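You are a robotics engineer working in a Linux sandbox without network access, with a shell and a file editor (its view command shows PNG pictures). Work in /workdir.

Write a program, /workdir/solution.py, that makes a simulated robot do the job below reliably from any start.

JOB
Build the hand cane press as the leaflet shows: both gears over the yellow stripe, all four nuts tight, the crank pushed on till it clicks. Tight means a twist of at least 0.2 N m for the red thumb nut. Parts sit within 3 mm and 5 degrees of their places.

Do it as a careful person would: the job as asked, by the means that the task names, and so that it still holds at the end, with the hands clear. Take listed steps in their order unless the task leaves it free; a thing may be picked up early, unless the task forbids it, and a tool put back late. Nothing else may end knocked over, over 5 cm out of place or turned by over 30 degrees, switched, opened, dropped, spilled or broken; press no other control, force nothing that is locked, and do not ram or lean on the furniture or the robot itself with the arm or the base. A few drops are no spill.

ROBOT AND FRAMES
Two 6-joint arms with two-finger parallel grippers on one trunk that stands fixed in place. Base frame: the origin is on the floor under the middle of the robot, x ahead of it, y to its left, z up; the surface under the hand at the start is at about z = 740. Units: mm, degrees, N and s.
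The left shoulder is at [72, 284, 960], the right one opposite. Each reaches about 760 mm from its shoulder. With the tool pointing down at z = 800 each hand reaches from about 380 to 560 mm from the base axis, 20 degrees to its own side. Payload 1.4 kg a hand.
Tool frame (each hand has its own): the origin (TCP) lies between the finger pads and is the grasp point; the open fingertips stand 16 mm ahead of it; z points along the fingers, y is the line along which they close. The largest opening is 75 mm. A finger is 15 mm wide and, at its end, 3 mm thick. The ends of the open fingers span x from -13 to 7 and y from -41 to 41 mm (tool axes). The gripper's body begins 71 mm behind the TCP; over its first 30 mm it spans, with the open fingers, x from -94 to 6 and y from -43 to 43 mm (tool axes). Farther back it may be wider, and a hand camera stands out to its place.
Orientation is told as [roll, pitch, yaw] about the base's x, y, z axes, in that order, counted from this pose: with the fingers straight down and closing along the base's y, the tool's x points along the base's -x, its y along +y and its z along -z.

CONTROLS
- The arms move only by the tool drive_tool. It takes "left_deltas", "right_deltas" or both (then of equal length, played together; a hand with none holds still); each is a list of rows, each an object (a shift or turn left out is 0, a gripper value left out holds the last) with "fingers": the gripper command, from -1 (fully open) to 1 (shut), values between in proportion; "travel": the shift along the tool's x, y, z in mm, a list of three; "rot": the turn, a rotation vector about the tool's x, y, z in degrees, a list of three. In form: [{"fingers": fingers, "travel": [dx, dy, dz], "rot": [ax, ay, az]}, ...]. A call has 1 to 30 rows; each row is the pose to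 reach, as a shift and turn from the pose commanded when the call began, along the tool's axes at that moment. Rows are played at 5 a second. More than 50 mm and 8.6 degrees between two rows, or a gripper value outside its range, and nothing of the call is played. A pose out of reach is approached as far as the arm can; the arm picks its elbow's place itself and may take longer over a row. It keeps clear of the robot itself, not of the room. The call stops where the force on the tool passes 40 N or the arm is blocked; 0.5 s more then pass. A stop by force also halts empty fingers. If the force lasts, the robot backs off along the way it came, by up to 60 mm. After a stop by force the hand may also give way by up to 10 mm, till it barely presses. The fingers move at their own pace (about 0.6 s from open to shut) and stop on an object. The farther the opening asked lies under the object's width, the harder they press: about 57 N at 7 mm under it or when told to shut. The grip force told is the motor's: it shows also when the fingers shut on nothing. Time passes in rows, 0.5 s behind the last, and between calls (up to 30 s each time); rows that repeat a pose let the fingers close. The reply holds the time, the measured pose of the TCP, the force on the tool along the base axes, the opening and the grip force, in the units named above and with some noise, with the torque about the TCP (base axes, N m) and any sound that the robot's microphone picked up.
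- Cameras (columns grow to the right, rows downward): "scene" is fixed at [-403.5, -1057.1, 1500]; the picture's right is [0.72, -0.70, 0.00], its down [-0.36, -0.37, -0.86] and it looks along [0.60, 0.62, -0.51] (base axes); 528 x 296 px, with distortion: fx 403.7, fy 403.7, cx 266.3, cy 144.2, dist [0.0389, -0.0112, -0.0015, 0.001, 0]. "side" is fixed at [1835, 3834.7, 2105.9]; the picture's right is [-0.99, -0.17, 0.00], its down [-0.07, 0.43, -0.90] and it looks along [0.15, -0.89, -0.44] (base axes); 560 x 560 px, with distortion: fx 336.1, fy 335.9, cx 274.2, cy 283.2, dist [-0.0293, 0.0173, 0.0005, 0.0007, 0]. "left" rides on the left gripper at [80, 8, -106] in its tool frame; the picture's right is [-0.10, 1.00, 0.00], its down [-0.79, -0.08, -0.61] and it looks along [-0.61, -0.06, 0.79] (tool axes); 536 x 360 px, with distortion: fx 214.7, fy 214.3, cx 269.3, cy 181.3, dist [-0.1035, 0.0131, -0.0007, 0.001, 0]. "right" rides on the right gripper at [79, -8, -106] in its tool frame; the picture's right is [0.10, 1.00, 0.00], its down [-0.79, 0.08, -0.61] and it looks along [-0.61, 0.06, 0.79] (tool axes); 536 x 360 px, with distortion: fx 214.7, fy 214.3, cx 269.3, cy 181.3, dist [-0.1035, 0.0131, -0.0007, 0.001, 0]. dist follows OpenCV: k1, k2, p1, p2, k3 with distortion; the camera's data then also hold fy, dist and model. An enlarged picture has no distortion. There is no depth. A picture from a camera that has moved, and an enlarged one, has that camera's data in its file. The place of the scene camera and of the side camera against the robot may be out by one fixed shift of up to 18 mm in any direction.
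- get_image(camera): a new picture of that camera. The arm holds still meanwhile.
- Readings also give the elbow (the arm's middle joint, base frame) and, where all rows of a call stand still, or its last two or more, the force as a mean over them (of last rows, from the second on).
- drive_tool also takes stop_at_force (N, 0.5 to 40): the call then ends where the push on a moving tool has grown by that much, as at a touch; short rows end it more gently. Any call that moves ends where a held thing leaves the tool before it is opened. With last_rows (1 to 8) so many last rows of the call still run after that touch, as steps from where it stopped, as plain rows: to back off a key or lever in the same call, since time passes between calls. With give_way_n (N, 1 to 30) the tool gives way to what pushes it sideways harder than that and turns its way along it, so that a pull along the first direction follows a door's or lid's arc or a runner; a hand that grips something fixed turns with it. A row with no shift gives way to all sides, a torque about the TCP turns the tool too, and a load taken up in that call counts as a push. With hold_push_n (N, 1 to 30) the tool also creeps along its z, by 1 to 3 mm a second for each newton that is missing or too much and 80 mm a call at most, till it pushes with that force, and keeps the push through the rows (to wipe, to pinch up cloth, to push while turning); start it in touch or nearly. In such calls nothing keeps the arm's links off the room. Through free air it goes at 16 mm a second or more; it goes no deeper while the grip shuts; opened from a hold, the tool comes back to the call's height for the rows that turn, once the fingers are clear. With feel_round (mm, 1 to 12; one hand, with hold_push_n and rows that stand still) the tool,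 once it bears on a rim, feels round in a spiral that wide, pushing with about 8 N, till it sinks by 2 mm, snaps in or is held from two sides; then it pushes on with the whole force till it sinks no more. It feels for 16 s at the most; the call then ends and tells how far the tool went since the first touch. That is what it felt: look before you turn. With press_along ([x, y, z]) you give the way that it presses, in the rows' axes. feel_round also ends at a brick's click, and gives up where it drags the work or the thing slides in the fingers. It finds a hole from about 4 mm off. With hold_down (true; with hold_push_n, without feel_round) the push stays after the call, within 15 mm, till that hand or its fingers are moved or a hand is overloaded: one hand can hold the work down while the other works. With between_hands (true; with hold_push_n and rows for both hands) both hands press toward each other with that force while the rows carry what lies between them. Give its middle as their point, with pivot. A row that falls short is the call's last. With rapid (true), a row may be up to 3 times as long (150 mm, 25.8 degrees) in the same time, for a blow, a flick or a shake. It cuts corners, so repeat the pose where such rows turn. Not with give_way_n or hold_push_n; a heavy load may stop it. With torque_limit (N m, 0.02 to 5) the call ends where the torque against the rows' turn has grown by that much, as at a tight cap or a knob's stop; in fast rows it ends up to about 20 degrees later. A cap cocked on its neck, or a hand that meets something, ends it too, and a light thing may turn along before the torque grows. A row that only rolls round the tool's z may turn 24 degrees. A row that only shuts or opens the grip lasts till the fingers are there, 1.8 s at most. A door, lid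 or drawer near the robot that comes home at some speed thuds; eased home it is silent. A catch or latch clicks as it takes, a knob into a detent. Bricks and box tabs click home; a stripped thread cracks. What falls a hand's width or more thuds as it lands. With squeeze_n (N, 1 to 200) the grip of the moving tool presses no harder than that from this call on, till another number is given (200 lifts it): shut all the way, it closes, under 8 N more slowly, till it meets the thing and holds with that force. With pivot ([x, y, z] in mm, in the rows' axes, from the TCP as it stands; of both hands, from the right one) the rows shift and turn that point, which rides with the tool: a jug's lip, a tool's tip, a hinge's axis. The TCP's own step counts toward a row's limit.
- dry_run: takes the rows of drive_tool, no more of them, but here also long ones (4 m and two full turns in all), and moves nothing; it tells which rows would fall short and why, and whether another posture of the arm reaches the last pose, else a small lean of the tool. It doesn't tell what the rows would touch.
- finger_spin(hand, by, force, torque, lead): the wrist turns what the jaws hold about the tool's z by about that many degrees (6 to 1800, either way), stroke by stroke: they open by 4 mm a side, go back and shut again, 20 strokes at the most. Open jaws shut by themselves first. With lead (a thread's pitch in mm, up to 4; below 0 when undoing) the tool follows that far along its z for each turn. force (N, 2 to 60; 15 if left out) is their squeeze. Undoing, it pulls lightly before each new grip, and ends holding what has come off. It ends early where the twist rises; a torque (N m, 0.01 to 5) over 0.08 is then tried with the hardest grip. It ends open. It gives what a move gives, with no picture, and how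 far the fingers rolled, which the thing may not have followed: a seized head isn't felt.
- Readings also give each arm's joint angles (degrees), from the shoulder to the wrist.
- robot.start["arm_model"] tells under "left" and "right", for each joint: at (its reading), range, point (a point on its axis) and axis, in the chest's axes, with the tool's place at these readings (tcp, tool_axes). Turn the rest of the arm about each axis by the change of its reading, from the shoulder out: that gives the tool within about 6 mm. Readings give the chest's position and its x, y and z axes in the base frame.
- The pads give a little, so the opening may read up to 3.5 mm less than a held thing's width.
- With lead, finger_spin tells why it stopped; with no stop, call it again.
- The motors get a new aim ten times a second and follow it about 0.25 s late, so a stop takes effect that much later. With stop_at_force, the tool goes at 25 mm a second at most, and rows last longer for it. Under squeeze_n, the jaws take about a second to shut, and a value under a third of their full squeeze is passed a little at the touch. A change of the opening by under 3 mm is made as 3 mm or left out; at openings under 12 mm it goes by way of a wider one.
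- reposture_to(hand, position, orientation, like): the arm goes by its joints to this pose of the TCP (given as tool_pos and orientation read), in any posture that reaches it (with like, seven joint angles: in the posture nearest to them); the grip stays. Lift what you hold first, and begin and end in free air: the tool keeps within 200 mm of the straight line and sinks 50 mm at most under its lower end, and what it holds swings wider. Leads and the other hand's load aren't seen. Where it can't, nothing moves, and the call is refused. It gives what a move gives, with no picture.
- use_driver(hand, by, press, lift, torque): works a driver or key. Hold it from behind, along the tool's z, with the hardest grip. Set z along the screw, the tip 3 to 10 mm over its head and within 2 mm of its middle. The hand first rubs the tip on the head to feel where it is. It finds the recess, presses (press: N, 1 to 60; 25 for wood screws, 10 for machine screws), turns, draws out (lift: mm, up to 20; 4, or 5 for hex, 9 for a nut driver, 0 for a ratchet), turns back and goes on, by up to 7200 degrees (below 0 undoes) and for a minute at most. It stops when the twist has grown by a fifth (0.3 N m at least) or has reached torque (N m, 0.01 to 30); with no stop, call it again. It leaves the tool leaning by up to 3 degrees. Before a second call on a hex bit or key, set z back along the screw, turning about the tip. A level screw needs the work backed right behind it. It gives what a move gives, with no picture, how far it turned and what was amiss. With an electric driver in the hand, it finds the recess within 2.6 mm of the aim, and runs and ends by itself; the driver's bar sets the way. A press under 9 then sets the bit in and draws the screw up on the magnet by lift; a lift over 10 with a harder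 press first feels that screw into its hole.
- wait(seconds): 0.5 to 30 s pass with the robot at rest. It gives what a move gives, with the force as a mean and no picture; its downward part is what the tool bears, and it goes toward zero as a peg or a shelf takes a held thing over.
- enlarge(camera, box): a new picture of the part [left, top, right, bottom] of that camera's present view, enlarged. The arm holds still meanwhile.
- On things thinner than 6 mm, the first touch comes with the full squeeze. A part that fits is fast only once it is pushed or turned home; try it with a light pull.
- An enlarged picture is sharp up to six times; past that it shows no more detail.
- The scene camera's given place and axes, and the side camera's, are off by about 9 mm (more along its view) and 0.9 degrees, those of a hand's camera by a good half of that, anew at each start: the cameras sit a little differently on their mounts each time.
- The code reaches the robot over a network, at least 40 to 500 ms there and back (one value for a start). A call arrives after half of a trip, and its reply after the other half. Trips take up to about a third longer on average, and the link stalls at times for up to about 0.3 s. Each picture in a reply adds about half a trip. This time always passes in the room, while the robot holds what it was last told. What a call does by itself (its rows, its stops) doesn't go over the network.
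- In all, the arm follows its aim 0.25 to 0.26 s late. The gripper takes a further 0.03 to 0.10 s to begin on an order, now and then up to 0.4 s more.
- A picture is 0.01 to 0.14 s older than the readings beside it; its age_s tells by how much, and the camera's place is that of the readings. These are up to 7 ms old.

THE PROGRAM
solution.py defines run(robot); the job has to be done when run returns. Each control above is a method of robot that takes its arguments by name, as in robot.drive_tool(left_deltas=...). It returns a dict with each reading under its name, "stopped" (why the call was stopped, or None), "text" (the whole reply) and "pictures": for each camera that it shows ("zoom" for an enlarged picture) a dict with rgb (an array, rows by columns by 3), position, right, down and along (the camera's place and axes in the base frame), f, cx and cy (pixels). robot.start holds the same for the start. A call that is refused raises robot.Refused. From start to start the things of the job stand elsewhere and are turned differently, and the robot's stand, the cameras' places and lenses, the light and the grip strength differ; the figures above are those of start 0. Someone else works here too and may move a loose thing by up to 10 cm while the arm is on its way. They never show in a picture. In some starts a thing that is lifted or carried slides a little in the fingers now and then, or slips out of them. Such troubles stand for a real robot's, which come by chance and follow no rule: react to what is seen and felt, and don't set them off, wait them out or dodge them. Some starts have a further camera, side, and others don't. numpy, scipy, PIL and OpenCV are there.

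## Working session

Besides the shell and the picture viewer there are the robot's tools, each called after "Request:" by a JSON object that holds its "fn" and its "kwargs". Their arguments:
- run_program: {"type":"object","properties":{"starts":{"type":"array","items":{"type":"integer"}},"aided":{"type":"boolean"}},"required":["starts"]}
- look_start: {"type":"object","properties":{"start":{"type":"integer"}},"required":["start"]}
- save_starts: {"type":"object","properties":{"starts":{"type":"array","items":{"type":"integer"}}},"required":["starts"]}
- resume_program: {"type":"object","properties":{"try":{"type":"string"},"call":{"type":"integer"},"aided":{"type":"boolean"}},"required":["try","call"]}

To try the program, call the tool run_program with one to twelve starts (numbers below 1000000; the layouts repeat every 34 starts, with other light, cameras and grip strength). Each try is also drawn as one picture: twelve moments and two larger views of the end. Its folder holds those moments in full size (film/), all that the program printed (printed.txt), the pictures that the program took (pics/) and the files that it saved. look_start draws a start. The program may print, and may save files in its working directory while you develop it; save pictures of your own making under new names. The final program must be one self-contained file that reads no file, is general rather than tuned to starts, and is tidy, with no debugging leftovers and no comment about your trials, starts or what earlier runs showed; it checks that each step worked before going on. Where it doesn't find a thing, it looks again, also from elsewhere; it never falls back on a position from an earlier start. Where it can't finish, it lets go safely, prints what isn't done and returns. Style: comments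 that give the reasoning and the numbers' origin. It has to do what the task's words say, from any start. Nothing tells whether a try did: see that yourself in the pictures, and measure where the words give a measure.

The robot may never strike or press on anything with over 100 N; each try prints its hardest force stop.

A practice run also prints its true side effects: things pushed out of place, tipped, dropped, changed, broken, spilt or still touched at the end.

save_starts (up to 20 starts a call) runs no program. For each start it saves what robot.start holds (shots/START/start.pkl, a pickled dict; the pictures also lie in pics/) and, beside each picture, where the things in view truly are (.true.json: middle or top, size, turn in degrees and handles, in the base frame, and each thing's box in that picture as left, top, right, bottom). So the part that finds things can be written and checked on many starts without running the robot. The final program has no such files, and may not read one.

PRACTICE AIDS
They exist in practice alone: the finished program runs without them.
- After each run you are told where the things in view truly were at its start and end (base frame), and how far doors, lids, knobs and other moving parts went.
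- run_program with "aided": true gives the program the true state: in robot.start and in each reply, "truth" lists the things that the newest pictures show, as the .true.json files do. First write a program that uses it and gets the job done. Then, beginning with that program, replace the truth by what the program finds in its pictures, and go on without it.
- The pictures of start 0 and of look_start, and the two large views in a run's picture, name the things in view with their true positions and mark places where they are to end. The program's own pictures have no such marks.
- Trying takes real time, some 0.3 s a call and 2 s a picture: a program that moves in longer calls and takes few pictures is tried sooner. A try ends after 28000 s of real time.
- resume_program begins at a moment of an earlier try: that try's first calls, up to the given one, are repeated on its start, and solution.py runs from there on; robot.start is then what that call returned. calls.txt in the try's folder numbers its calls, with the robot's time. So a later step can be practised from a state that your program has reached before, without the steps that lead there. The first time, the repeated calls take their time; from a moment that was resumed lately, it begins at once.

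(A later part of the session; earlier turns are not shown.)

```bash
cd /workdir; cat src/70_kinds.py src/75_find.py src/80_grips.py
```

```text
# ----------------------------------------------------------------------------
# The kinds of part: how they look, how they may lie, and how to hold them
# ----------------------------------------------------------------------------
X_AXIS, Y_AXIS = np.eye(3)[:2]
HALF_TURN = [np.eye(4), turn('z', 180)]
ANY_SIDE_UP = HALF_TURN + [turn('x', 180), turn('y', 180)]


def all_round(axis):
    return [turn(axis, a) for a in range(0, 360, 15)]


class Kind:
    """weight: in N. sure: a likeness that only a true fit reaches. twins: the turns that leave the part as it was.
    ups: its directions that point up when it rests flat."""

    def __init__(self, name, count, weight, shape, colour, sure, twins, ups, leans=True):
        self.name, self.count, self.weight, self.shape, self.colour = name, count, weight, shape, colour
        self.sure, self.twins, self.leans = sure, np.array(twins), leans
        self.rests = [least_turn(np.array(up) + 1e-6, UP) for up in ups]
        self.flat = self.distinct([rot('z', a) @ R for R in self.rests for a in range(0, 360, 6)], 4)
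        self.tilted = None

    def distinct(self, turns, degrees):
        """Thins out a list of turns, so that no two, twins counted, lie closer than so many degrees."""
        kept = turns[0][None]
        for R in turns[1:]:
            traces = (R @ self.twins[:, :3, :3]).reshape(-1, 9) @ kept.reshape(-1, 9).T
            if traces.max() < 1 + 2 * np.cos(np.radians(degrees + 7.5 * (len(self.twins) > 4))):
                kept = np.concatenate([kept, R[None]])
        return kept

    def any_way(self):
        """Turns that cover all the ways in which it might lean."""
        if self.tilted is None:
            slim = self.shape.radius > 45      # a long part leans by little, but its heading matters more
            leans = [rot('x', a) @ rot('y', b) for a in (-16, 0, 16) for b in (-8, 0, 8)]
            turns = ([R @ lean for R in self.flat for lean in leans] if slim else
                     list(Rotation.random(3000, random_state=0).as_matrix()))
            self.tilted = self.distinct(turns, 6 if slim else 15)
        return self.tilted

    def lowest(self, R):
        """The height of its lowest point above its origin, for a turn or a stack of them."""
        return (R[..., 2, :] @ self.shape.corners.T).min(-1)


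PAN = Kind('pan', 1, 0.6, pan_shape(), 'grey', 0.73, HALF_TURN, [UP, Y_AXIS])
STRAINER = Kind('strainer', 1, 0.5, strainer_shape(), 'grey', 0.74, HALF_TURN, [UP], False)
BRASS = Kind('brass block', 2, 1.7, block_shape(13.8, 1, 0), 'brass', 0.68, HALF_TURN, [UP, -UP, X_AXIS, Y_AXIS])
WHITE = Kind('white block', 2, 0.5, block_shape(26.8, 1, 1), 'white', 0.69, ANY_SIDE_UP, [UP, X_AXIS, Y_AXIS])
BLACK = Kind('black block', 2, 0.3, block_shape(12.8, 0, 1), 'dark', 0.72, HALF_TURN, [UP, -UP, X_AXIS, Y_AXIS])
SHORT = Kind('short roller', 2, 5.0, roller_shape(78), 'grey or dark', 0.6, all_round('x'), [UP], False)
LONG = Kind('long roller', 1, 5.3, roller_shape(103), 'grey or dark', 0.6, all_round('x'), [UP], False)
BRIDGE = Kind('bridge', 2, 0.7, bridge_shape(), 'grey', 0.74, ANY_SIDE_UP, [UP, X_AXIS], False)
NUT = Kind('nut', 4, 0.2, nut_shape(), 'red', 0.72, all_round('z'), [UP, -UP, X_AXIS])
FEED = Kind('feed plate', 1, 0.3, feed_shape(), 'yellow', 0.62, HALF_TURN, [UP, -UP, Y_AXIS])
CRANK = Kind('crank', 1, 1.0, crank_shape(), 'green or red', 0.58, [np.eye(4)], [X_AXIS, Y_AXIS, -Y_AXIS])
# The order of search, the plainest to see first. Both rollers are sought as short ones and told apart later.
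KINDS = [FEED, CRANK, NUT, BRASS, SHORT, PAN, STRAINER, WHITE, BRIDGE, BLACK]
FRAME = frame_shape()


# ----------------------------------------------------------------------------
# Recognising parts in a picture
# ----------------------------------------------------------------------------
def likeness(picture, kind, T, screens=()):
    """How well the picture bears out a part at pose T, from 0 to 1, and the share of it that is in view."""
    edges = Edges(picture, kind.shape, T, 3, kind.colour, screens)
    seen = kind.shape.seen_skin(apply(inv(T), picture.eye), 150)
    skin = apply(T, kind.shape.skin[seen[kind.shape.coloured(seen, T[2, :3])]])
    skin = skin[picture.shows(skin, screens)]
    if edges.count < 20 or len(skin) < 10:
        return 0.0, 0.0
    met = (edges.weight * np.exp(-0.5 * (edges.offset / 1.2) ** 2)).sum(1)
    met = met / (met + 0.1)
    tint = sample(picture.colour(kind.colour), picture.project(skin)[0][None]).mean()
    rim = edges.outline / (edges.outline.sum() + 1)
    around = sample(picture.colour(kind.colour), (edges.u + 5 * edges.n)[None])[0] @ rim
    return (met.mean() + met @ rim) / 2 * (0.4 + 0.6 * tint) * (1 - 0.3 * ramp(around, 0.25, 0.6)), edges.share


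def outline_likeness(picture, kind, T, screens=()):
    """As likeness, for a close look at a part that is expected there: glare or shade may spoil much of its colour."""
    edges = Edges(picture, kind.shape, T, 4, None, screens)
    skin = apply(T, kind.shape.skin[kind.shape.seen_skin(apply(inv(T), picture.eye), 150)])
    skin = skin[picture.shows(skin, screens)]
    if edges.outline.sum() < 15 or edges.count < 20 or len(skin) < 10:
        return 0.0, 0.0
    # The models are true to about 0.45 mm.
    met = (edges.weight * np.exp(-0.5 * (edges.offset / max(1.2, 0.45 * picture.scale(T[:3, 3]))) ** 2)).sum(1)
    met = met / (met + 0.1)
    tint = sample(picture.colour(kind.colour), picture.project(skin)[0][None]).mean()
    return (met.mean() + met[edges.outline].mean()) / 2 * (0.5 + 0.5 * ramp(tint, 0.05, 0.35)), edges.share


def refine(picture, kind, T, stiffness, mm, screens=(), belief=None):
    """Fits a part whose edges may lie so many mm off in the picture."""
    per_mm = picture.scale(apply(T, kind.shape.middle))
    reaches = np.geomspace(max(mm * per_mm, 4), 3, 3 + (mm * per_mm > 12)).astype(int)
    T = fit(picture, kind.shape, T, stiffness, reaches, kind.colour, screens, belief, 200)[0]
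    if kind is NUT and per_mm > 3:      # from near, its ribs show; glare often hides the red of its top
        return max([fit(picture, kind.shape, T @ turn('z', a), stiffness, (8, 5, 3, 3), None, screens) for a in (0, 10, -10)],
                   key=lambda found: found[1])[0]
    return T


def best_fit(picture, kind, starts, stiffness, mm, screens=()):
    """The best (outline likeness, share in view, pose) that these starting poses lead to, by colour or without it."""
    found = []
    for T in starts:
        per_mm = picture.scale(apply(T, kind.shape.middle))
        plain = fit(picture, kind.shape, T, stiffness, np.geomspace(max(mm * per_mm, 4), 3, 4).astype(int), None, screens, None, 200)[0]
        for other in (refine(picture, kind, T, stiffness, mm, screens), plain):
            found.append((*outline_likeness(picture, kind, other, screens), other))
    return max(found, key=lambda entry: entry[0])


def recognise(picture, kind, pixel, screens=()):
    """The best (likeness, pose) for a part of this kind that lies on the table at about this pixel."""
    shape, best = kind.shape, (0.0, None)
    foot = TABLE_Z + BOARD + (5 if kind in (SHORT, LONG) else -2)      # rollers lie in cradles; a few parts are off the boards
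    for leaning in (False, True)[:1 + kind.leans]:
        turns = kind.any_way() if leaning else kind.flat
        middles = turns @ shape.middle
        poses = np.tile(np.eye(4), (len(turns), 1, 1))
        poses[:, :3, :3] = turns
        poses[:, :3, 3] = picture.on_level(np.tile(pixel, (len(turns), 1)), foot - kind.lowest(turns) + middles[:, 2]) - middles
        for T in guesses(picture, shape, kind.colour, poses, 0.5, 8 if leaning else 4, 0.08):
            T[:3, 3] += (picture.eye - T[:3, 3]) * (foot - kind.lowest(T[:3, :3]) - T[2, 3]) / (picture.eye - T[:3, 3])[2]
            T = refine(picture, kind, T, springs((10, 10, 3), 10 if leaning else (0.6, 0.6, 10)), 0.1 * shape.radius + 2, screens)
            score, share = likeness(picture, kind, T, screens)
            # Most parts lie flat and the right way up; a part that is mostly hidden proves little.
            score *= min(1, 0.1 + share) * (1 - 0.04 * leaning - 0.08 * ramp((T @ kind.twins)[:, 2, 2].max(), 0.7, -0.5))
            score *= 1 - 0.5 * ramp(abs(T[2, 3] + kind.lowest(T[:3, :3]) - foot), 10, 25)
            if score > best[0]:
                best = (score, T)
        if best[0] > kind.sure + 0.05 or best[0] < 0.25:
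            break
    return best


def outline_mask(picture, shape, T):
    mask = np.zeros(picture.size[::-1], np.uint8)
    for piece in shape.pieces:
        u, depth = picture.project(apply(T, piece))
        if depth.min() > 20:
            cv2.fillConvexPoly(mask, cv2.convexHull(np.clip(u, -5000, 5000).round().astype(np.int32)), 1)
    spare = int(np.clip(4 * picture.f / picture.project(apply(T, shape.middle))[1], 1, 20))      # 4 mm
    return cv2.dilate(mask, np.ones((2 * spare + 1,) * 2)) > 0


def spots(picture, kind, zone, most):
    """Pixels in the zone (a mask) round which there is enough of the kind's colour to be such a part."""
    scale = 0.25
    tint = picture.shrunk(picture.colour(kind.colour) * zone, scale)
    rows, columns = np.indices(tint.shape)
    pixels = (np.dstack([columns, rows]) + 0.5) / scale - 0.5
    per_mm = scale * picture.f / picture.project(picture.on_level(pixels, TABLE_Z + 20))[1]
    sides = np.sort(np.ptp(kind.shape.corners, axis=0))
    sigma = 0.5 * kind.shape.radius * np.median(per_mm)
    # The colour's area within a Gaussian window, against that of the part's smallest face.
    area = cv2.GaussianBlur(tint / per_mm ** 2, (0, 0), sigma, borderType=cv2.BORDER_CONSTANT) * 2 * np.pi * sigma ** 2
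    found = []
    while len(found) < most and area.max() > 0.3 * sides[0] * sides[1]:
        at = np.unravel_index(area.argmax(), area.shape)
        found.append(pixels[at])
        area[np.hypot(rows - at[0], columns - at[1]) < 1.1 * kind.shape.radius * per_mm[at]] = 0
    return found


class Part:
    def __init__(self, kind, T):
        self.kind, self.pose, self.fitted = kind, T, False
        self.rise = 0.0      # how much higher than that it showed in the last close look, by the arm's errors

    @property
    def middle(self):
        return apply(self.pose, self.kind.shape.middle)

    def overlaps(self, other):
        """Whether the two would fill the same room, so that one of them is a mistake."""
        small, large = sorted((self, other), key=lambda part: part.kind.shape.radius)
        points = apply(inv(large.pose) @ small.pose, small.kind.shape.skin[::5])
        return np.mean(large.kind.shape.distance(points) < 3) > 0.3


class Ground:
    """The table top and the two boards as convex outlines in the base's x and y, from their colours."""
    CELL = 3.0

    def __init__(self, pictures, bench):
        self.bench = bench
        cells = np.stack(np.meshgrid(np.arange(-570, 570, self.CELL), np.arange(-390, 240, self.CELL), [BOARD / 2]), -1)[:, :, 0]
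        self.cells = apply(bench, cells)
        votes = np.zeros((3,) + cells.shape[:2])
        for picture in pictures:
            u, depth = picture.project(self.cells)
            hidden = np.any([outline_mask(picture, shape, T) for shape, T, _ in picture.screens + [(FRAME, bench, 0)]], axis=0)
            weight = picture.inside(u) * (1 - sample(hidden.astype(np.float32), u)) * (300 / np.maximum(depth, 150)) ** 4
            votes += weight * np.array([np.ones_like(weight), *[sample(picture.colour(c), u) for c in ('wood', 'board')]])
        seen, wood, board = votes
        board = self.patches(board > 0.5 * seen + 0.01, 5)
        self.boards = [self.rectangle(self.cells[half]) for half in (board & (cells[..., 0] < 0), board & (cells[..., 0] > 0))
                       if half.sum() * self.CELL ** 2 > 100 ** 2]
        self.table = cv2.convexHull(self.cells[board | self.patches(wood > 0.5 * seen + 0.01, 11)][:, :2].astype(np.float32))[:, 0]

    def patches(self, mask, thinnest):
        """A mask without streaks under so many cells wide, and without patches under 60 mm square."""
        mask = cv2.morphologyEx(mask.astype(np.uint8), cv2.MORPH_CLOSE, np.ones((3, 3)))
        labels, stats = cv2.connectedComponentsWithStats(cv2.morphologyEx(mask, cv2.MORPH_OPEN, np.ones((thinnest,) * 2)))[1:3]
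        return (labels > 0) & (stats[:, 4] * self.CELL ** 2 > 60 ** 2)[labels]

    @staticmethod
    def rectangle(points):
        """The rectangle round the points along whose sides most of them lie; parts may hide its corners."""
        turns = rot('z', np.arange(0, 90, 0.5))[:, :2, :2]
        turned = points[::3, :2] @ turns
        low, high = turned.min(1), turned.max(1)
        k = ((turned < low[:, None] + 10) | (turned > high[:, None] - 10)).sum((1, 2)).argmax()
        return np.array([low[k], (high[k, 0], low[k, 1]), high[k], (low[k, 0], high[k, 1])]) @ turns[k].T

    @staticmethod
    def within(outline, points):
        """How far points lie inside a convex outline, in mm."""
        inward = unit((np.roll(outline, -1, axis=0) - outline) @ [[0, 1], [-1, 0]])
        inward *= np.sign(np.sum((outline.mean(0) - outline) * inward, axis=1))[:, None]
        return (points[..., :2] @ inward.T - np.sum(outline * inward, axis=1)).min(-1)

    def on_board(self, points):
        return np.max([self.within(b, points) for b in self.boards] + [np.full(points.shape[:-1], -1e3)], axis=0)

    def height(self, points):
        """The level of what lies beneath; a board's edge is known to a few mm only."""
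        return TABLE_Z + BOARD * ramp(self.on_board(points), -5, -1)

    def beyond(self, points):
        """How far points lie behind the far edge of the nearer board, where the leaflet and the wall begin."""
        local = apply(inv(self.bench), points)
        ends = [apply(inv(self.bench), np.c_[b, np.zeros(4)]) for b in self.boards]
        far = [max([e[:, 1].max() for e in ends if s * e[:, 0].mean() > 0] + [80]) for s in (-1, 1)]
        return local[..., 1] - np.where(local[..., 0] < -150, far[0], far[1])

    def zone(self, picture):
        """The pixels in which a part that lies on the table could show."""
        points = picture.on_level(np.dstack(np.indices(picture.size[::-1])[::-1]), TABLE_Z + 15)
        return (self.within(self.table, points) > -15) & (self.beyond(points) < 12)


def long_end(pictures, T):
    """How much steel shows where only the long roller has a shaft; the two are alike otherwise."""
    steel = [0.5]
    for picture in pictures:
        if picture.shows(apply(T, [(-50, 0, 0), (100, 0, 0)])).all():
            end = apply(refine(picture, SHORT, T, springs(5, 2), 6), [(x, 0, 0) for x in range(84, 101, 2)])
            steel.append(sample(picture.colour(SHORT.colour), picture.project(end)[0][None]).mean())
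    return np.mean(steel)


def find_parts(pictures, ground, press, known):
    """Looks for all parts that are not among the known ones; returns those found."""
    zones, screens, parts = [ground.zone(picture) for picture in pictures], [], list(known)

    def explain(shape, T):
        screens.append((shape, T, 1.0))
        for picture, zone in zip(pictures, zones):
            zone &= ~outline_mask(picture, shape, T)

    for picture, zone in zip(pictures, zones):
        for shape, T, _ in picture.screens:
            zone &= ~outline_mask(picture, shape, T)
    for shape, T in [(FRAME, press)] + [(part.kind.shape, part.pose) for part in known]:
        explain(shape, T)
    for kind in KINDS:
        missing = kind.count - sum(kind is (SHORT if part.kind is LONG else part.kind) for part in parts)
        if not missing:
            continue
        # Spots far from a picture's border go first: there the whole part shows.
        places = [(picture, u) for picture, zone in zip(pictures, zones) for u in spots(picture, kind, zone, missing + 3)]
        places.sort(key=lambda place: -np.minimum(place[1], place[0].size - place[1]).min() / place[0].f)
        found = []
        for picture, u in places:
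            sure = [part for score, part in found if score > kind.sure]
            if len(sure) >= missing:
                break
            if any(outline_mask(picture, kind.shape, part.pose)[int(u[1]), int(u[0])] for part in sure):
                continue
            score, T = recognise(picture, kind, u, screens)
            if (score > kind.sure - 0.2 and ground.within(ground.table, T[:3, 3]) > -8 and ground.beyond(T[:3, 3]) < 5
                    and not any(Part(kind, T).overlaps(other) for other in parts)):
                rivals = [entry for entry in found if Part(kind, T).overlaps(entry[1])]
                if all(score > entry[0] for entry in rivals):
                    found = [entry for entry in found if entry not in rivals] + [(score, Part(kind, T))]
        for score, part in sorted(found, key=lambda entry: -entry[0])[:missing]:
            parts.append(part)
            explain(kind.shape, part.pose)
    rollers = [part for part in parts[len(known):] if part.kind is SHORT]
    if rollers and not any(part.kind is LONG for part in known):
        ends = [long_end(pictures, part.pose) for part in rollers]
        if max(ends) > 0.5 or sum(part.kind is SHORT for part in parts) == 2:
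            rollers[np.argmax(ends)].kind = LONG
    return parts[len(known):]


# ----------------------------------------------------------------------------
# The room that a hand takes up, the grips on each kind of part, and the parts' places
# ----------------------------------------------------------------------------
PLAY = 5.0        # room between each open finger and the part
AMPLE = 8.0       # more clearance than this makes no difference


def hand_samples():
    """Points on one finger, and on the rest of the hand, each with the margin it needs as a fourth column."""
    tip = prism('z', [16], [(-6, 0), (6, 0), (6, 3), (-6, 3)])      # the fingertips stand 16 mm ahead of the TCP
    first, *others = finger_pieces(0)
    end, root = Shape([np.vstack([tip, first]), others[0]], pitch=4), Shape(others[1:], pitch=9)
    finger = [np.vstack([s.points[s.sharp], s.skin]) for s in (end, root)]
    finger = np.vstack([np.c_[p, np.full(len(p), margin)] for p, margin in zip(finger, (0.5, 1.5))])
    body = Shape([box((-91, 4), (-40, 40), (-98, -70))], pitch=9)
    rack = box(np.linspace(-91, 3, 12), np.linspace(-36, 36, 9), [-69])      # close enough together to meet a stud
    rest = [(np.vstack([body.points, body.skin, rack]), 5), (lathe('z', [(z, 22) for z in range(-110, -200, -15)], (-44, 0), 10), 12),
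            (np.linspace((-20, 0, -124), (80, 0, -116), 12), 8), ([(86, y, -114) for y in (-8, 8)], 14)]      # wrist, camera
    return finger, np.vstack([np.c_[p, np.full(len(p), margin)] for p, margin in rest])


FINGER_SAMPLES, BODY_SAMPLES = hand_samples()
HAND_SAMPLES = np.vstack([FINGER_SAMPLES, FINGER_SAMPLES * (1, -1, 1, 1), BODY_SAMPLES]).astype(np.float32)
HAND_OPENS = np.repeat(np.float32([0.5, -0.5, 0]), [len(FINGER_SAMPLES), len(FINGER_SAMPLES), len(BODY_SAMPLES)])
# A few of its outermost points, for a quick test against the table.
HAND_CORNERS = np.insert(np.vstack([prism('y', (-5, 5), [(7, 17), (-7, 17), (-15.5, 4), (96, -114)]),
                                    box((-96, 8), (-44, 44), (-102, -66))]), 3, 1, axis=1)


def hand_points(tools, openings):
    tools = np.asarray(tools, np.float32)
    points = HAND_SAMPLES[:, :3] @ tools[:, :3, :3].transpose(0, 2, 1) + tools[:, None, :3, 3]
    return points + (np.float32(openings).reshape(-1, 1) * HAND_OPENS)[..., None] * tools[:, None, :3, 1]


def room(points, margins, solids):
    """For each row of points, the least distance to the solids less the points' margins, at most AMPLE."""
    out = np.full(len(points), AMPLE)
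    reach = AMPLE + margins
    for shape, T in solids:
        corners = apply(T, shape.probes)
        rows, columns = np.nonzero(points[..., 2] - reach < corners[:, 2].max())
        near = points[rows, columns]
        for k in (0, 1):
            keep = np.abs(near[:, k] - corners[:, k].mean()) < np.ptp(corners[:, k]) / 2 + reach[columns]
            rows, columns, near = rows[keep], columns[keep], near[keep]
        for i in range(0, len(rows), 20000):
            part = slice(i, i + 20000)
            np.minimum.at(out, rows[part], shape.distance(apply(inv(T), near[part])) - margins[columns[part]])
    return out


def pinches(point, across, down, width, angles, backs, cost=0.0):
    """Grips that close along across, at point. The fingers point along down, turned about across by each
    of the angles; the TCP stays so many mm (backs) short of the point. Each is (tool pose, width, cost)."""
    for a, (rank, back), side in itertools.product(angles, enumerate(backs), (1, -1)):
        y, z = side * np.array(across), from_rotvec(np.array(across) * a) @ down
        yield pose(point - back * z, np.array([np.cross(y, z), y, z]).T), width, cost + 0.6 * rank


def give_grips(kind, *families):
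    """Keeps the grips that differ and in which only the pads touch the part. kind.grips[i, j] is grip i on twin j."""
    tools, widths, costs = [np.array(a) for a in zip(*itertools.chain(*families))]
    free = room(hand_points(tools, widths + 4), HAND_SAMPLES[:, 3], [(kind.shape, np.eye(4))]) > 0
    kept = []
    for i in np.flatnonzero(free):
        if not kept or np.abs((kind.twins @ tools[i])[:, None] - tools[kept]).max((2, 3)).min() > 0.01:
            kept.append(i)
    kind.grips, kind.widths, kind.grip_costs = kind.twins @ tools[kept][:, None], widths[kept], costs[kept]


def block_grips(half):
    """Across the faces, as it goes between the posts; or across a flange, to stand it up."""
    return (pinches((0, 0, half - 10), X_AXIS, -UP, 25, range(-180, 180, 10), (2, 6, 10, 14)),
            pinches((10.6, 0, half - 13.8), Y_AXIS, -X_AXIS, 40, range(-105, 106, 15), (0, 4), 2))


def roller_grips():
    """Across the body. The gear draws the centre of weight some 10 mm its way."""
    return [pinches((x, 0, 0), Y_AXIS, -UP, 49, range(-50, 51, 10), (2,), ((x + 10) / 25) ** 2) for x in range(-40, 41, 10)]


for block, half in ((BRASS, 13.8), (WHITE, 26.8), (BLACK, 12.8)):
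    give_grips(block, *block_grips(half))
for roller in (SHORT, LONG):
    give_grips(roller, *roller_grips())
give_grips(NUT, pinches((0, 0, 3), Y_AXIS, -UP, 26, range(-180, 180, 10), (6, 8)))
give_grips(BRIDGE, *[pinches((0, y, 3), X_AXIS, -UP, 22, range(-70, 71, 10), (6, 8.5, 11), y / 10) for y in (0, 15)])
give_grips(FEED, pinches((0, 0, 3), X_AXIS, -UP, 48, range(-70, 71, 10), (5, 7.5)),
           pinches((21, 0, 0), Y_AXIS, -UP, 31, range(-180, 180, 15), (3, 6), 2))
give_grips(PAN, *[pinches((x, 0, 2), Y_AXIS, -UP, 56, range(-50, 51, 10), (5, 8), (x / 35) ** 2) for x in range(0, 45, 4)])
give_grips(STRAINER, pinches((0, 0, 7), X_AXIS, -UP, 40, range(-60, 61, 10), (8.5, 11)),
           pinches((0, 0, 7), Y_AXIS, -UP, 3, range(-50, 51, 10), (8.5, 11), 1))
give_grips(CRANK, *[pinches((x, 0, 0), rot('x', a) @ Y_AXIS, -X_AXIS, 25, range(-120, 121, 15), [back], x / 3 - 5)
                    for a in range(0, 180, 30) for x, back in ((15, 4), (18, 6), (19, 9))],
           pinches((12, 0, 0), X_AXIS, -UP, 24, range(-150, 151, 15), (3, 6), 3),
           *[pinches((36, 0, -73), a, -X_AXIS, 20, range(-135, 136, 15), (5, 8), 4) for a in (Y_AXIS, UP)])


class Place:
    """Where a part belongs, in press axes. way: the offsets from there along which it comes in, the farthest
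    first; the hand looks and corrects at those listed in stations. drop: how far it may slide down by itself.
    lean: by how many degrees it is tipped about x at each offset, and spin: by how many for good."""

    def __init__(self, kind, where, way, stations, drop=0.0, lean=(), spin=0):
        self.kind, self.pose, self.stations, self.drop = kind, pose(where, rot('x', spin)), stations, drop
        self.way = [pose(np.add(where, offset), rot('x', spin + a)) for offset, a in itertools.zip_longest(way, lean, fillvalue=0)]
        self.part = None


def from_above(kind, where, mouths, drop=0.0):
    """mouths: the heights of its underside at which to look; it starts clear of the studs."""
    foot = where[2] + kind.lowest(np.eye(3))
    return Place(kind, where, [(0, 0, z - foot) for z in (STUD_TOP + 22, *mouths)], range(1, len(mouths) + 1), drop)


def leaflet():
    """The leaflet's steps in their order, each a list of places. The heights stack up from the parts' sizes."""
    sides, mouth = (CHEEK_X, -CHEEK_X), POST_TOP + 6
    return [[Place(PAN, (0, 0, FLOOR_TOP + 13.6), [(0, -85, 156), (0, 0, 152), (0, 0, 75), (0, 0, 14)], [1, 2], 3, (12, 12))],
            [from_above(STRAINER, (0, 0, FLOOR_TOP + 14), (mouth + 4, FLOOR_TOP + 35), 3)],
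            [from_above(BRASS, (x, 0, WALL_TOP + 15), (mouth,), 60) for x in sides],
            [from_above(SHORT, (0, 0, WALL_TOP + 29.5), (mouth, WALL_TOP + 32), 3)],
            [from_above(WHITE, (x, 0, WALL_TOP + 56), (mouth,), 30) for x in sides],
            [from_above(LONG, (0, 0, WALL_TOP + 83), (mouth, WALL_TOP + 86), 3)],
            [from_above(BLACK, (x, 0, WALL_TOP + 96), (mouth,), 22) for x in sides],
            [from_above(BRIDGE, (x, 0, POST_TOP + 7.5), (STUD_TOP + 5,), 3) for x in sides],
            [from_above(NUT, (x, y, POST_TOP + 22), (STUD_TOP + 4,)) for y in (STUD_Y, -STUD_Y) for x in sides],
            [Place(FEED, (0, PIN_Y, PIER_TOP + 12.5), [(0, -35, 110), (0, -35, 30), (0, -2, 23)], [2], 3)],
            # The roller turns, so one of these will do for the crank; best with its arm hanging down.
            [Place(CRANK, (86, 0, WALL_TOP + 83), [(45, 0, 40), (45, 0, 0), (23, 0, 0)], [2], spin=a) for a in range(-90, 121, 30)]]
```

```bash
cd /workdir; cat src/85_plan.py src/90_bench.py
```

```text
# ----------------------------------------------------------------------------
# Planning: which hand takes a part how, and where it is put down on the way
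# ----------------------------------------------------------------------------
HOVER = 60.0      # above a grip, the fingertips then clear the tallest loose part
CRADLES = Shape(mirrored([box((56, 68), (-18, 18), (-32, 0))], 'x'), pitch=10)
# Turns of the tool about the middle of the pads; one that lowers a finger may go with drawing back by 3 mm.
SKEWS = np.array([shift(z=7 - back) @ turn(axis, a) @ shift(z=-7) for axis, a, back in
                  [('z', 0, 0), ('z', 15, 0), ('z', -15, 0), *itertools.product('x', (12, -12, 24, -24), (0, 3))]])


def strain(room):
    """The cost of a posture with so many degrees left to the joints' limits."""
    return np.where(room > 4, (np.maximum(14 - room, 0) / 5) ** 2, np.inf)


def tightness(clearance):
    return np.where(clearance > 0, 4 * (1 - clearance / AMPLE) ** 2, np.inf)


def lifted(tools, mm):
    """Tool poses raised by so many mm, in the plane of the pads so that they slide off what they held."""
    out = np.array(tools)
    y = out[..., :3, 1]
    out[..., :3, 3] += mm * unit(UP - y[..., 2:] * y)
    return out


class World:
    """What is known to lie where."""

    def __init__(self, press, ground):
        self.press, self.ground, self.parts, self.fixtures = press, ground, [], []

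    def solids(self, *without, press=None):
        press = self.press if press is None else press
        return ([(FRAME, press)] + self.fixtures +
                [(p.kind.shape, press @ p.pose if p.fitted else p.pose) for p in self.parts if p not in without])

    def hovering(self, kind, T):
        """How far a part at pose T would be above its rest on the table, a board or (5 mm higher) cradles."""
        corners = apply(T, kind.shape.corners)
        return (corners[:, 2] - self.ground.height(corners)).min() - 5 * (kind in (SHORT, LONG))

    def clearance(self, side, tools, openings, solids, load=None, spare=0.0):
        """Of the hand and forearm at each tool pose, and of the points (tool axes) of what it holds.

        It is reckoned up to AMPLE + spare.
        """
        q = joints(side, tools)
        reach, height = wrist_point(q)
        wrist = shoulder(side) + rot('z', q[:, 0])[..., 0] * (reach[:, None] + 20) + UP * height[:, None]
        knuckle = tools[:, :3, 3] - HAND * tools[:, :3, 2] - TCP_OFF_AXIS * tools[:, :3, 0]
        points, margins = [hand_points(tools, openings), np.stack([wrist, knuckle], 1)], [HAND_SAMPLES[:, 3], [48, 48]]
        if load is not None:
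            points.append(load @ tools[:, :3, :3].transpose(0, 2, 1) + tools[:, None, :3, 3])
            margins.append(np.full(len(load), 3))
        points, margins = np.concatenate(points, 1).astype(np.float32), np.concatenate(margins)
        out = room(points, margins + spare, solids) + spare
        rows, columns = np.nonzero(points[..., 2] - margins < TABLE_Z + BOARD + AMPLE + spare)
        low = points[rows, columns]
        # A fingertip that brushes the table does no harm, so less room is wanted there.
        np.minimum.at(out, rows, 3 * (low[:, 2] - margins[columns] - self.ground.height(low)))
        # The leaflet leans back by about a third of its height.
        some = points[:, ::7]
        return np.minimum(out, (25 + 0.35 * (some[..., 2] - TABLE_Z) - self.ground.beyond(some)).min(1))

    @staticmethod
    def reach_costs(side, tools, level=TABLE_Z):
        """The cost of each of these tool poses above a bare top at that level."""
        cost = np.full(tools.shape[:-2], np.inf)
        down = (tools[..., 2, 2] < -0.15) & (np.abs(tools[..., 2, 1]) < 0.9) & ((tools[..., 2, :] @ HAND_CORNERS.T).min(-1) > level)
        tools = tools[down]
        cost[down] = (strain(np.minimum(slack(joints(side, tools)), slack(joints(side, lifted(tools, HOVER)))))
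                      + (1 + tools[:, 2, 2]) ** 2 * 4)
        return cost

    def table_costs(self, side, kind, tools, solids, wanted=True):
        """As reach_costs for the wanted ones of a kind's grips, with the solids and the table in the way."""
        cost = np.where(np.reshape(wanted, (-1, 1)), self.reach_costs(side, tools), np.inf)
        for mm in (0, 25, HOVER):
            i, j = np.nonzero(cost < np.inf)
            if len(i):
                tight = tightness(self.clearance(side, lifted(tools[i, j], mm), kind.widths[i] + 2 * PLAY, solids))
                cost[i, j] += tight if mm == 0 else 0.2 * tight
        return cost

    def pick_costs(self, side, part, later=None, without=None):
        """The cost of each grip on a part where it lies, and the tool's poses for them.

        later: what each grip will cost afterward. Unless a good one fits square, the fingers may
        also close askew; the part then rights itself between the pads.
        """
        kind, wanted = part.kind, True if later is None else later < np.inf
        tools = part.pose @ kind.grips
        cost = self.table_costs(side, kind, tools, self.solids(part, without), wanted)
        if later is not None and (cost.min(1) + later).min() <= later.min() + 12:
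            return cost, tools
        wanted = wanted & (cost.min(1) == np.inf)
        costs = [cost] + [self.table_costs(side, kind, tools @ skew, self.solids(without), wanted) + 6 + norm(gap(np.eye(4), skew)) / 3
                          for skew in SKEWS[1:]]
        return np.min(costs, axis=0), tools @ SKEWS[np.argmin(costs, axis=0)]

    def place_costs(self, side, place, press, hand=None):
        """The cost of each grip for fitting a part, and how far above its place the hand has to let go.

        Given a hand that holds it already, only that grip is judged, and by 3 mm and degrees more kindly.
        """
        kind, solids = place.kind, [(FRAME, press)] + [(p.kind.shape, press @ p.pose) for p in self.parts if p.fitted]
        grips, widths, grace = (kind.grips, kind.widths, 0) if hand is None else (inv(hand.held)[None, None], np.array([hand.width]), 3)
        corners = [*place.way, place.pose]
        poses = corners[:1] + [T for a, b in zip(corners, corners[1:]) for T in line(a, b, 5 if place.drop > 10 else 15, 5)]
        cost = np.zeros(grips.shape[:2])
        drop, going = np.full(cost.shape, np.inf), np.ones(cost.shape, bool)
        if kind is CRANK:    # it is pushed on by its hub; the farther the wrist is off the shaft's line, the more it bends
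            going = (norm(grips[..., 1:3, 3]) < 10 + 2 * grace) & (np.abs(grips[..., 0, 1]) < 0.5)
            cost = (norm((grips @ (-TCP_OFF_AXIS, 0, -HAND, 1))[..., 1:3]) / 60) ** 2 + angle(place.pose[:3, 2], UP) / 15
        for T in poses:
            i, j = np.nonzero(going)
            tools, offset = press @ T @ grips[i, j], T[:3, 3] - place.pose[:3, 3]
            here = strain(slack(joints(side, tools)) + grace) + np.where(tools[:, 2, 2] < 0.1 + 0.05 * grace, 0, np.inf)
            ok = here < np.inf
            if ok.any():
                here[ok] += tightness(self.clearance(side, tools[ok], widths[i[ok]] + 7, solids) + 0.5 + grace)
            ok = here < (np.where(norm(offset) < place.drop, 2 + cost[i, j], np.inf) if place.drop > 10 else np.inf)
            going[i, j] = ok
            cost[i[ok], j[ok]], drop[i[ok], j[ok]] = np.maximum(cost[i, j], here)[ok], norm(offset)
        if kind is NUT:      # held nearly upright, it doesn't swivel when it bears on the stud
            cost = cost + 12 * (1 + grips[..., 2, 2])
        return np.where(drop <= place.drop + 0.1 + grace, cost + drop / 15, np.inf), drop

    def strokes(self, side, place, grip):
        """For every 5 degrees that a grip on a nut is turned clockwise, how much farther the hand can turn from there."""
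        tools = self.press @ place.pose @ turn('z', -np.arange(0, 360, 5)) @ grip
        free = (slack(joints(side, tools)) > 5) & (slack(joints(side, shift(z=35) @ tools)) > 1)
        if free.any():
            free[free] = self.clearance(side, shift(z=3) @ tools[free], 42, self.solids(place.part)) > 0
        # A step must also be a short one for the wrist, which can't pass from one end of its roll to the other.
        q = joints(side, tools)
        free &= np.roll(free, -1) & (np.abs(np.roll(q, -1, axis=0) - q).max(1) < 20)
        return 5 * np.cumprod([np.roll(free, -k) for k in range(46)], axis=0).sum(0)

    def resting_places(self, kind, solids):
        """Spots well inside the table's edge that are clear of the solids.

        Returns for each spot the poses in which a part could rest there, and their costs.
        """
        ground, radius = self.ground, kind.shape.radius
        spots = ground.cells[::5, ::5].reshape(-1, 3).copy()
        spots = spots[(ground.within(ground.table, spots) > min(radius, 45) + 15) & (ground.beyond(spots) < -radius)]
        spots[:, 2] = ground.height(spots)
        clear = np.min([shape.distance(apply(inv(T), spots + (0, 0, z))) for shape, T in solids for z in (5, 25)], axis=0) - radius
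        cost = (np.maximum(55 - clear, 0) / 20) ** 2 + (norm(spots[:, :2] - (400, 0)) / 250) ** 2
        cost += 25 * (np.abs(ground.on_board(spots)) < min(radius, 55) + 3)      # on a board's edge it would lean
        best = []
        for k in np.argsort(cost):
            if (clear[k] > 6 or not best) and len(best) < 18 and all(norm(spots[k] - spots[best]) > 48):
                best.append(k)
        rests = kind.flat[::1 if len(kind.twins) > 4 else 3]
        poses = np.array([[pose(spot - R @ kind.shape.middle * (1, 1, 0) - UP * kind.lowest(R), R) for R in rests] for spot in spots[best]])
        return poses, cost[best, None] + 3 * (1 - (poses[..., None, :, :] @ kind.twins)[..., 2, 2].max(-1))

    def stopover(self, part, starts, ends, keep_out=()):
        """Where to put a part down so that a hand can take it to its place from there.

        starts and ends: for each side, the costs of the grips for taking it now and for fitting it.
        Returns (cost, side, pose, that side's grip costs there), or None.
        """
        kind, solids = part.kind, self.solids(part) + list(keep_out)
        poses, extra = self.resting_places(kind, solids)
        reach = {side: np.vstack([self.reach_costs(side, some[:, None, None] @ kind.grips, some[0, 2, 3] + kind.lowest(some[0, :3, :3])).min(-1)
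                                  for some in poses]) for side in starts}
        spots, poses, extra = np.indices(extra.shape)[0].ravel(), poses.reshape(-1, 4, 4), extra.ravel()
        first, last = [{side: cost.min(1) + kind.grip_costs for side, cost in costs.items()} for costs in (starts, ends)]

        def cheapest(costs, there):
            return np.min([(costs[side] + there[side]).min(-1) for side in there], axis=0)

        def total(there):
            return cheapest(first, there) + np.minimum(cheapest(last, there), 80)

        # A grip that won't do for fitting it may still do for carrying it on to a second stop.
        onward = extra + cheapest(last, reach)
        last = {side: np.minimum(last[side], 25 + kind.grip_costs + (reach[side] + onward[:, None]).min(0)) for side in reach}
        bounds = extra + total(reach)
        best, tried = (np.inf,), np.zeros(spots[-1] + 1)
        for k in np.argsort(bounds):
            if bounds[k] > best[0] - 3 or tried.sum() >= 30 and best[0] < np.inf:
                break
            if tried[spots[k]] < (4 if best[0] < np.inf else 10):
                tried[spots[k]] += 1
                wanted = {side: (first[side] < np.inf) | (last[side] + reach[side][k] < bounds[k] + 8) for side in starts}
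                there = {side: self.table_costs(side, kind, poses[k] @ kind.grips, solids, wanted[side]) for side in starts}
                cost = extra[k] + total({side: there[side].min(1) for side in there})
                if cost < best[0]:
                    side = min(there, key=lambda side: (first[side] + there[side].min(1)).min())
                    best = (cost, side, poses[k], there[side])
        return best if best[0] < np.inf else None


# ----------------------------------------------------------------------------
# Getting about, and getting to know the bench
# ----------------------------------------------------------------------------
class Unfinished(Exception):
    """A step could not be done."""


def folded(side, yaw):
    """A posture with the hand drawn in, high above the table; yaw counts outward."""
    return np.array([yaw * side, -8, 92, 78, 0, 0.0])


def seek_frame(picture, point):
    """The best (pose, score) for the press frame, turned any way, along the line of sight to a point."""
    poses = np.array([pose(picture.eye + k * (point - picture.eye) - 50 * UP, rot('z', a))
                      for a in range(-180, 180, 6) for k in np.geomspace(0.75, 1.33, 9)])
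    fits = [fit(picture, FRAME, T, springs(30, 6), (24, 16, 10, 6), 'green', most=200)
            for T in guesses(picture, FRAME, 'green', poses, 0.5, 10, 0.04)]
    T = max(fits, key=lambda found: found[1])[0]
    return max([fit(picture, FRAME, T @ twin, springs(30, 6), (10, 6, 4), 'green')[:2] for twin in HALF_TURN],
               key=lambda found: found[1])


class Bench:
    """Both hands, and what they have seen."""
    FRAME_MET = 0.55      # share of the frame's edges that a true fit meets

    def __init__(self, robot):
        self.robot, self.hands = robot, {side: Hand(robot, name) for name, side in SIDES.items()}
        self.world = None
        self.stands, self.sightings = [], []      # where the frame has stood; (hand, readings, stand, frame in the camera)

    # -- getting about -------------------------------------------------------
    def travel(self, hand, q, opening=None):
        """To posture q, over the lowest arch that is clear; the other hand gets out of the way first."""
        other = self.hands[-hand.side]
        if np.abs(other.q - folded(other.side, 20)).max() > 6:
            self.arch(other, folded(other.side, 20))
        return self.arch(hand, q, opening)

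    def arch(self, hand, q, opening=None):
        start, world, best = hand.q, self.world, (-np.inf, None)
        level = max(wrist_point(start)[1], wrist_point(q)[1])
        load = None if hand.part is None else apply(hand.held, hand.part.kind.shape.skin[::4])
        for height in [-np.inf, level] + [h for h in (130, 180, 230, 280, 330, 380) if h > level + 20]:
            corners = [start, raised(start, height), raised((start + q) / 2, height), raised(q, height), q]
            path = np.vstack([np.linspace(a, b, int(np.abs(b - a).max() / 2.5) + 2)[1:] for a, b in zip(corners, corners[1:])])
            tools = forward(hand.side, path)
            if world is None or world.ground is None:
                spare = min(height - 200, 0)      # with the wrist this high the hand clears the press
            else:
                # The arm trails its aim and cuts corners, so away from the ends it needs more room.
                way = np.cumsum(norm(np.diff(np.vstack([hand.tool[:3, 3], tools[:, :3, 3]]), axis=0)))
                wanted = np.minimum(0.25 * np.minimum(way, way[-1] - way) - 3, 22)
                spare = (world.clearance(hand.side, tools, max(hand.opening, opening or 0), world.solids(hand.part), load, 16)
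                         - wanted).min()
            if spare > best[0] + 1:
                best = (spare, corners[1:])
            if spare >= 0:
                break
        corners = [c for c, last in zip(best[1], [start] + best[1]) if np.abs(c - last).max() > 0.1] or [q]
        return hand.play(corners[:-1] + [q + DEADBAND * np.sign(q - ([start] + corners)[-2])], opening)

    def viewpoint(self, hand, point, distance, heading, dip, roll=0, off=16):
        """The posture nearest to looking at a point from so far along this heading and dip, or None.

        The point then shows off degrees from the tool's z, where the fingers don't hide it.
        """
        a, e, d = [v.ravel() for v in np.meshgrid(np.arange(-100, 101, 10), np.arange(15, 86, 5),
                                                  distance * np.array([0.8, 1, 1.2, 1.45, 1.75]))]
        aim = rot('z', a) @ rot('y', e)
        tools = np.tile(np.eye(4), (len(a), 1, 1))
        tools[:, :3, :3] = aim @ rot('x', roll) @ rot('y', off - 90) @ TOOL_DOWN
        tools[:, :3, 3] = point - d[:, None] * aim[..., 0] - tools[:, :3, :3] @ hand.mount[:3, 3]
        q = joints(hand.side, tools)
        ends = np.array([(0, 45, 16), (0, -45, 16), *box((0, -94), (-65, 65), [-58]), (95, 0, -106), (-44, 0, -200)])
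        ends = ends @ tools[:, :3, :3].transpose(0, 2, 1) + tools[:, None, :3, 3]
        local, bench = apply(inv(self.world.press), ends), apply(inv(self.stands[0]), ends)
        over_press = (np.abs(local[..., 0]) < 170) & (np.abs(local[..., 1]) < 150)
        # High over the loose parts and higher over the press; short of the leaflet, the trunk and the other arm.
        free = ((ends[..., 2] > TABLE_Z + np.where(over_press, 235, 140)) & (bench[..., 1] < 40) & (ends[..., 0] > 170)).all(1)
        free &= (slack(q) > 8) & (tools[:, 1, 3] * hand.side > -120)
        cost = np.where(free, ((a - heading) / 25) ** 2 + ((e - dip) / 10) ** 2 + (np.log(d / distance) / 0.15) ** 2, np.inf)
        return q[cost.argmin()] if free.any() else None

    # -- the frame as a gauge for the arms -------------------------------------
    def sight_frame(self, hand, picture, T, score):
        """Notes a sighting; then fits the arms' joint offsets and the frame's stands to all sightings."""
        if score < self.FRAME_MET:
            return False
        if not self.stands:
            self.stands.append(T)
        self.sightings.append((hand.side, hand.read_q, len(self.stands) - 1, inv(picture.camera) @ T))

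        def unpack(p):
            return {1: p[:6], -1: p[6:12]}, [pose((x, y, TABLE_Z), rot('z', a)) for x, y, a in p[12:].reshape(-1, 3)]

        def misfit(p):
            offsets, stands = unpack(p)
            # A sighting is good to about 1.5 mm and 0.3 degrees; the offsets are some 2 degrees.
            return np.concatenate([gap(stands[k], forward(side, q + offsets[side] + sag(q)) @ self.hands[side].mount @ C)
                                   / np.repeat((1.5, 0.3), 3) for side, q, k, C in self.sightings] + [p[:12] / 2])

        start = np.concatenate([self.hands[1].offsets, self.hands[-1].offsets] +
                               [(*S[:2, 3], np.degrees(np.arctan2(S[1, 0], S[0, 0]))) for S in self.stands])
        offsets, self.stands = unpack(least_squares(misfit, start, loss='soft_l1', f_scale=2).x)
        for side, offset in offsets.items():
            self.hands[side].offsets = offset
        self.world = self.world or World(None, None)
        self.world.press = self.stands[-1]
        return True

    def view_frame(self, hand, turned, dip, roll):
        """Sights the frame from the front, turned by so many degrees toward the hand's own side."""
        press = self.world.press
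        middle, front = apply(press, 70 * UP), np.degrees(np.arctan2(press[1, 1], press[0, 1]))
        q = self.viewpoint(hand, middle, 300, front - turned * hand.side, dip, roll, 22)
        if q is None or not self.travel(hand, q, WIDEST):
            return False
        picture = hand.look(apply(press, FRAME.probes), 25)
        T = guesses(picture, FRAME, 'green', press[None], 0.4, 1, 0.04)[0]
        T, score, _ = fit(picture, FRAME, T, springs(30, 6), (24, 16, 10, 6, 4), 'green')
        return self.sight_frame(hand, picture, T, score) or self.sight_frame(hand, picture, *seek_frame(picture, middle))

    def get_bearings(self):
        hands = list(self.hands.values())
        for hand in hands:
            hand.resync()
        drive_both(hands, [[folded(hand.side, -15)] for hand in hands], (WIDEST, WIDEST))
        for hand in hands:
            hand.find_mount()
        for yaw, hand in itertools.product((-15, -40, 10), hands):
            if self.stands:
                break
            self.travel(hand, folded(hand.side, yaw))
            picture = hand.look()
            stats, middles = cv2.connectedComponentsWithStats((picture.colour('green') > 0.5).astype(np.uint8))[2:]
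            points = picture.on_level(middles[1:], TABLE_Z + 50)
            areas = stats[1:, 4] * (norm(points[:, :2]) < 950) * (points[:, 0] > 150)      # within the arms' reach
            for k in np.argsort(-areas)[:2]:
                if areas[k] > 100 and not self.stands:
                    close = hand.look(points[k], 160)
                    self.sight_frame(hand, close, *seek_frame(close, points[k]))
        if not self.stands:
            raise Unfinished('the press frame was not found')
        for hand in hands[::-1]:
            # Views that differ in every joint, so that each offset shows.
            seen = [self.view_frame(hand, *view) for view in ((0, 30, 0), (20, 50, 60), (35, 55, -60), (70, 35, 0), (20, 65, 0))]
            if not any(seen):
                raise Unfinished(f'the {hand.name} camera could not make out the press frame')

    # -- the loose parts -------------------------------------------------------
    def overview(self, hand, point, turned=0, distance=310, margin=160):
        """A picture of the table round a point, or None if the hand can't get a view of it."""
        toward = point - shoulder(hand.side)
        q = self.viewpoint(hand, point, distance, np.degrees(np.arctan2(toward[1], toward[0])) + turned, 65, 0, 14)
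        return hand.look(point, margin) if q is not None and self.travel(hand, q, WIDEST) else None

    def balance(self, hand, picture):
        """Sets a camera's gains by the table top in front of the frame."""
        points = apply(self.stands[0], box(range(-60, 61, 10), range(-200, -94, 10), [0]))
        points = points[picture.shows(points)]
        if len(points) > 20:
            shade = np.median(sample(picture.rgb, picture.project(points)[0][None])[0], axis=0)
            # A saturated channel tells nothing; green is the last to get there but blue.
            hand.gains[:] = TABLE_RGB / shade if shade.max() < 240 else TABLE_RGB[1] / shade[1]

    def tour(self, turned=0, distance=310):
        pictures = []
        for side, hand in self.hands.items():
            for x, y in ((50, -170), (200, -160), (360, -160), (360, 10), (200, 10)):
                picture = self.overview(hand, apply(self.stands[0], (-side * x, y, BOARD)), turned * side, distance)
                if picture is not None:
                    pictures.append(picture)
                    if x < 100 and len(self.stands) == 1:
                        self.balance(hand, picture)
        return pictures

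    def note_parts(self, pictures):
        """Adds to the world the missing parts that the pictures show."""
        world = self.world
        known = [Part(p.kind, world.press @ p.pose if p.fitted else p.pose) for p in world.parts]
        found = find_parts(pictures, world.ground, world.press, known)
        for part in found:
            part.pose = shift(z=-world.hovering(part.kind, part.pose)) @ part.pose
            if part.kind in (SHORT, LONG):
                world.fixtures.append((CRADLES, part.pose))
        world.parts += found
        return found

    def survey(self):
        pictures = self.tour()
        self.world.ground = Ground(pictures, self.stands[0])
        self.note_parts(pictures)
        if len(self.world.parts) < sum(kind.count for kind in KINDS):
            self.note_parts(self.tour(25, 260))
```

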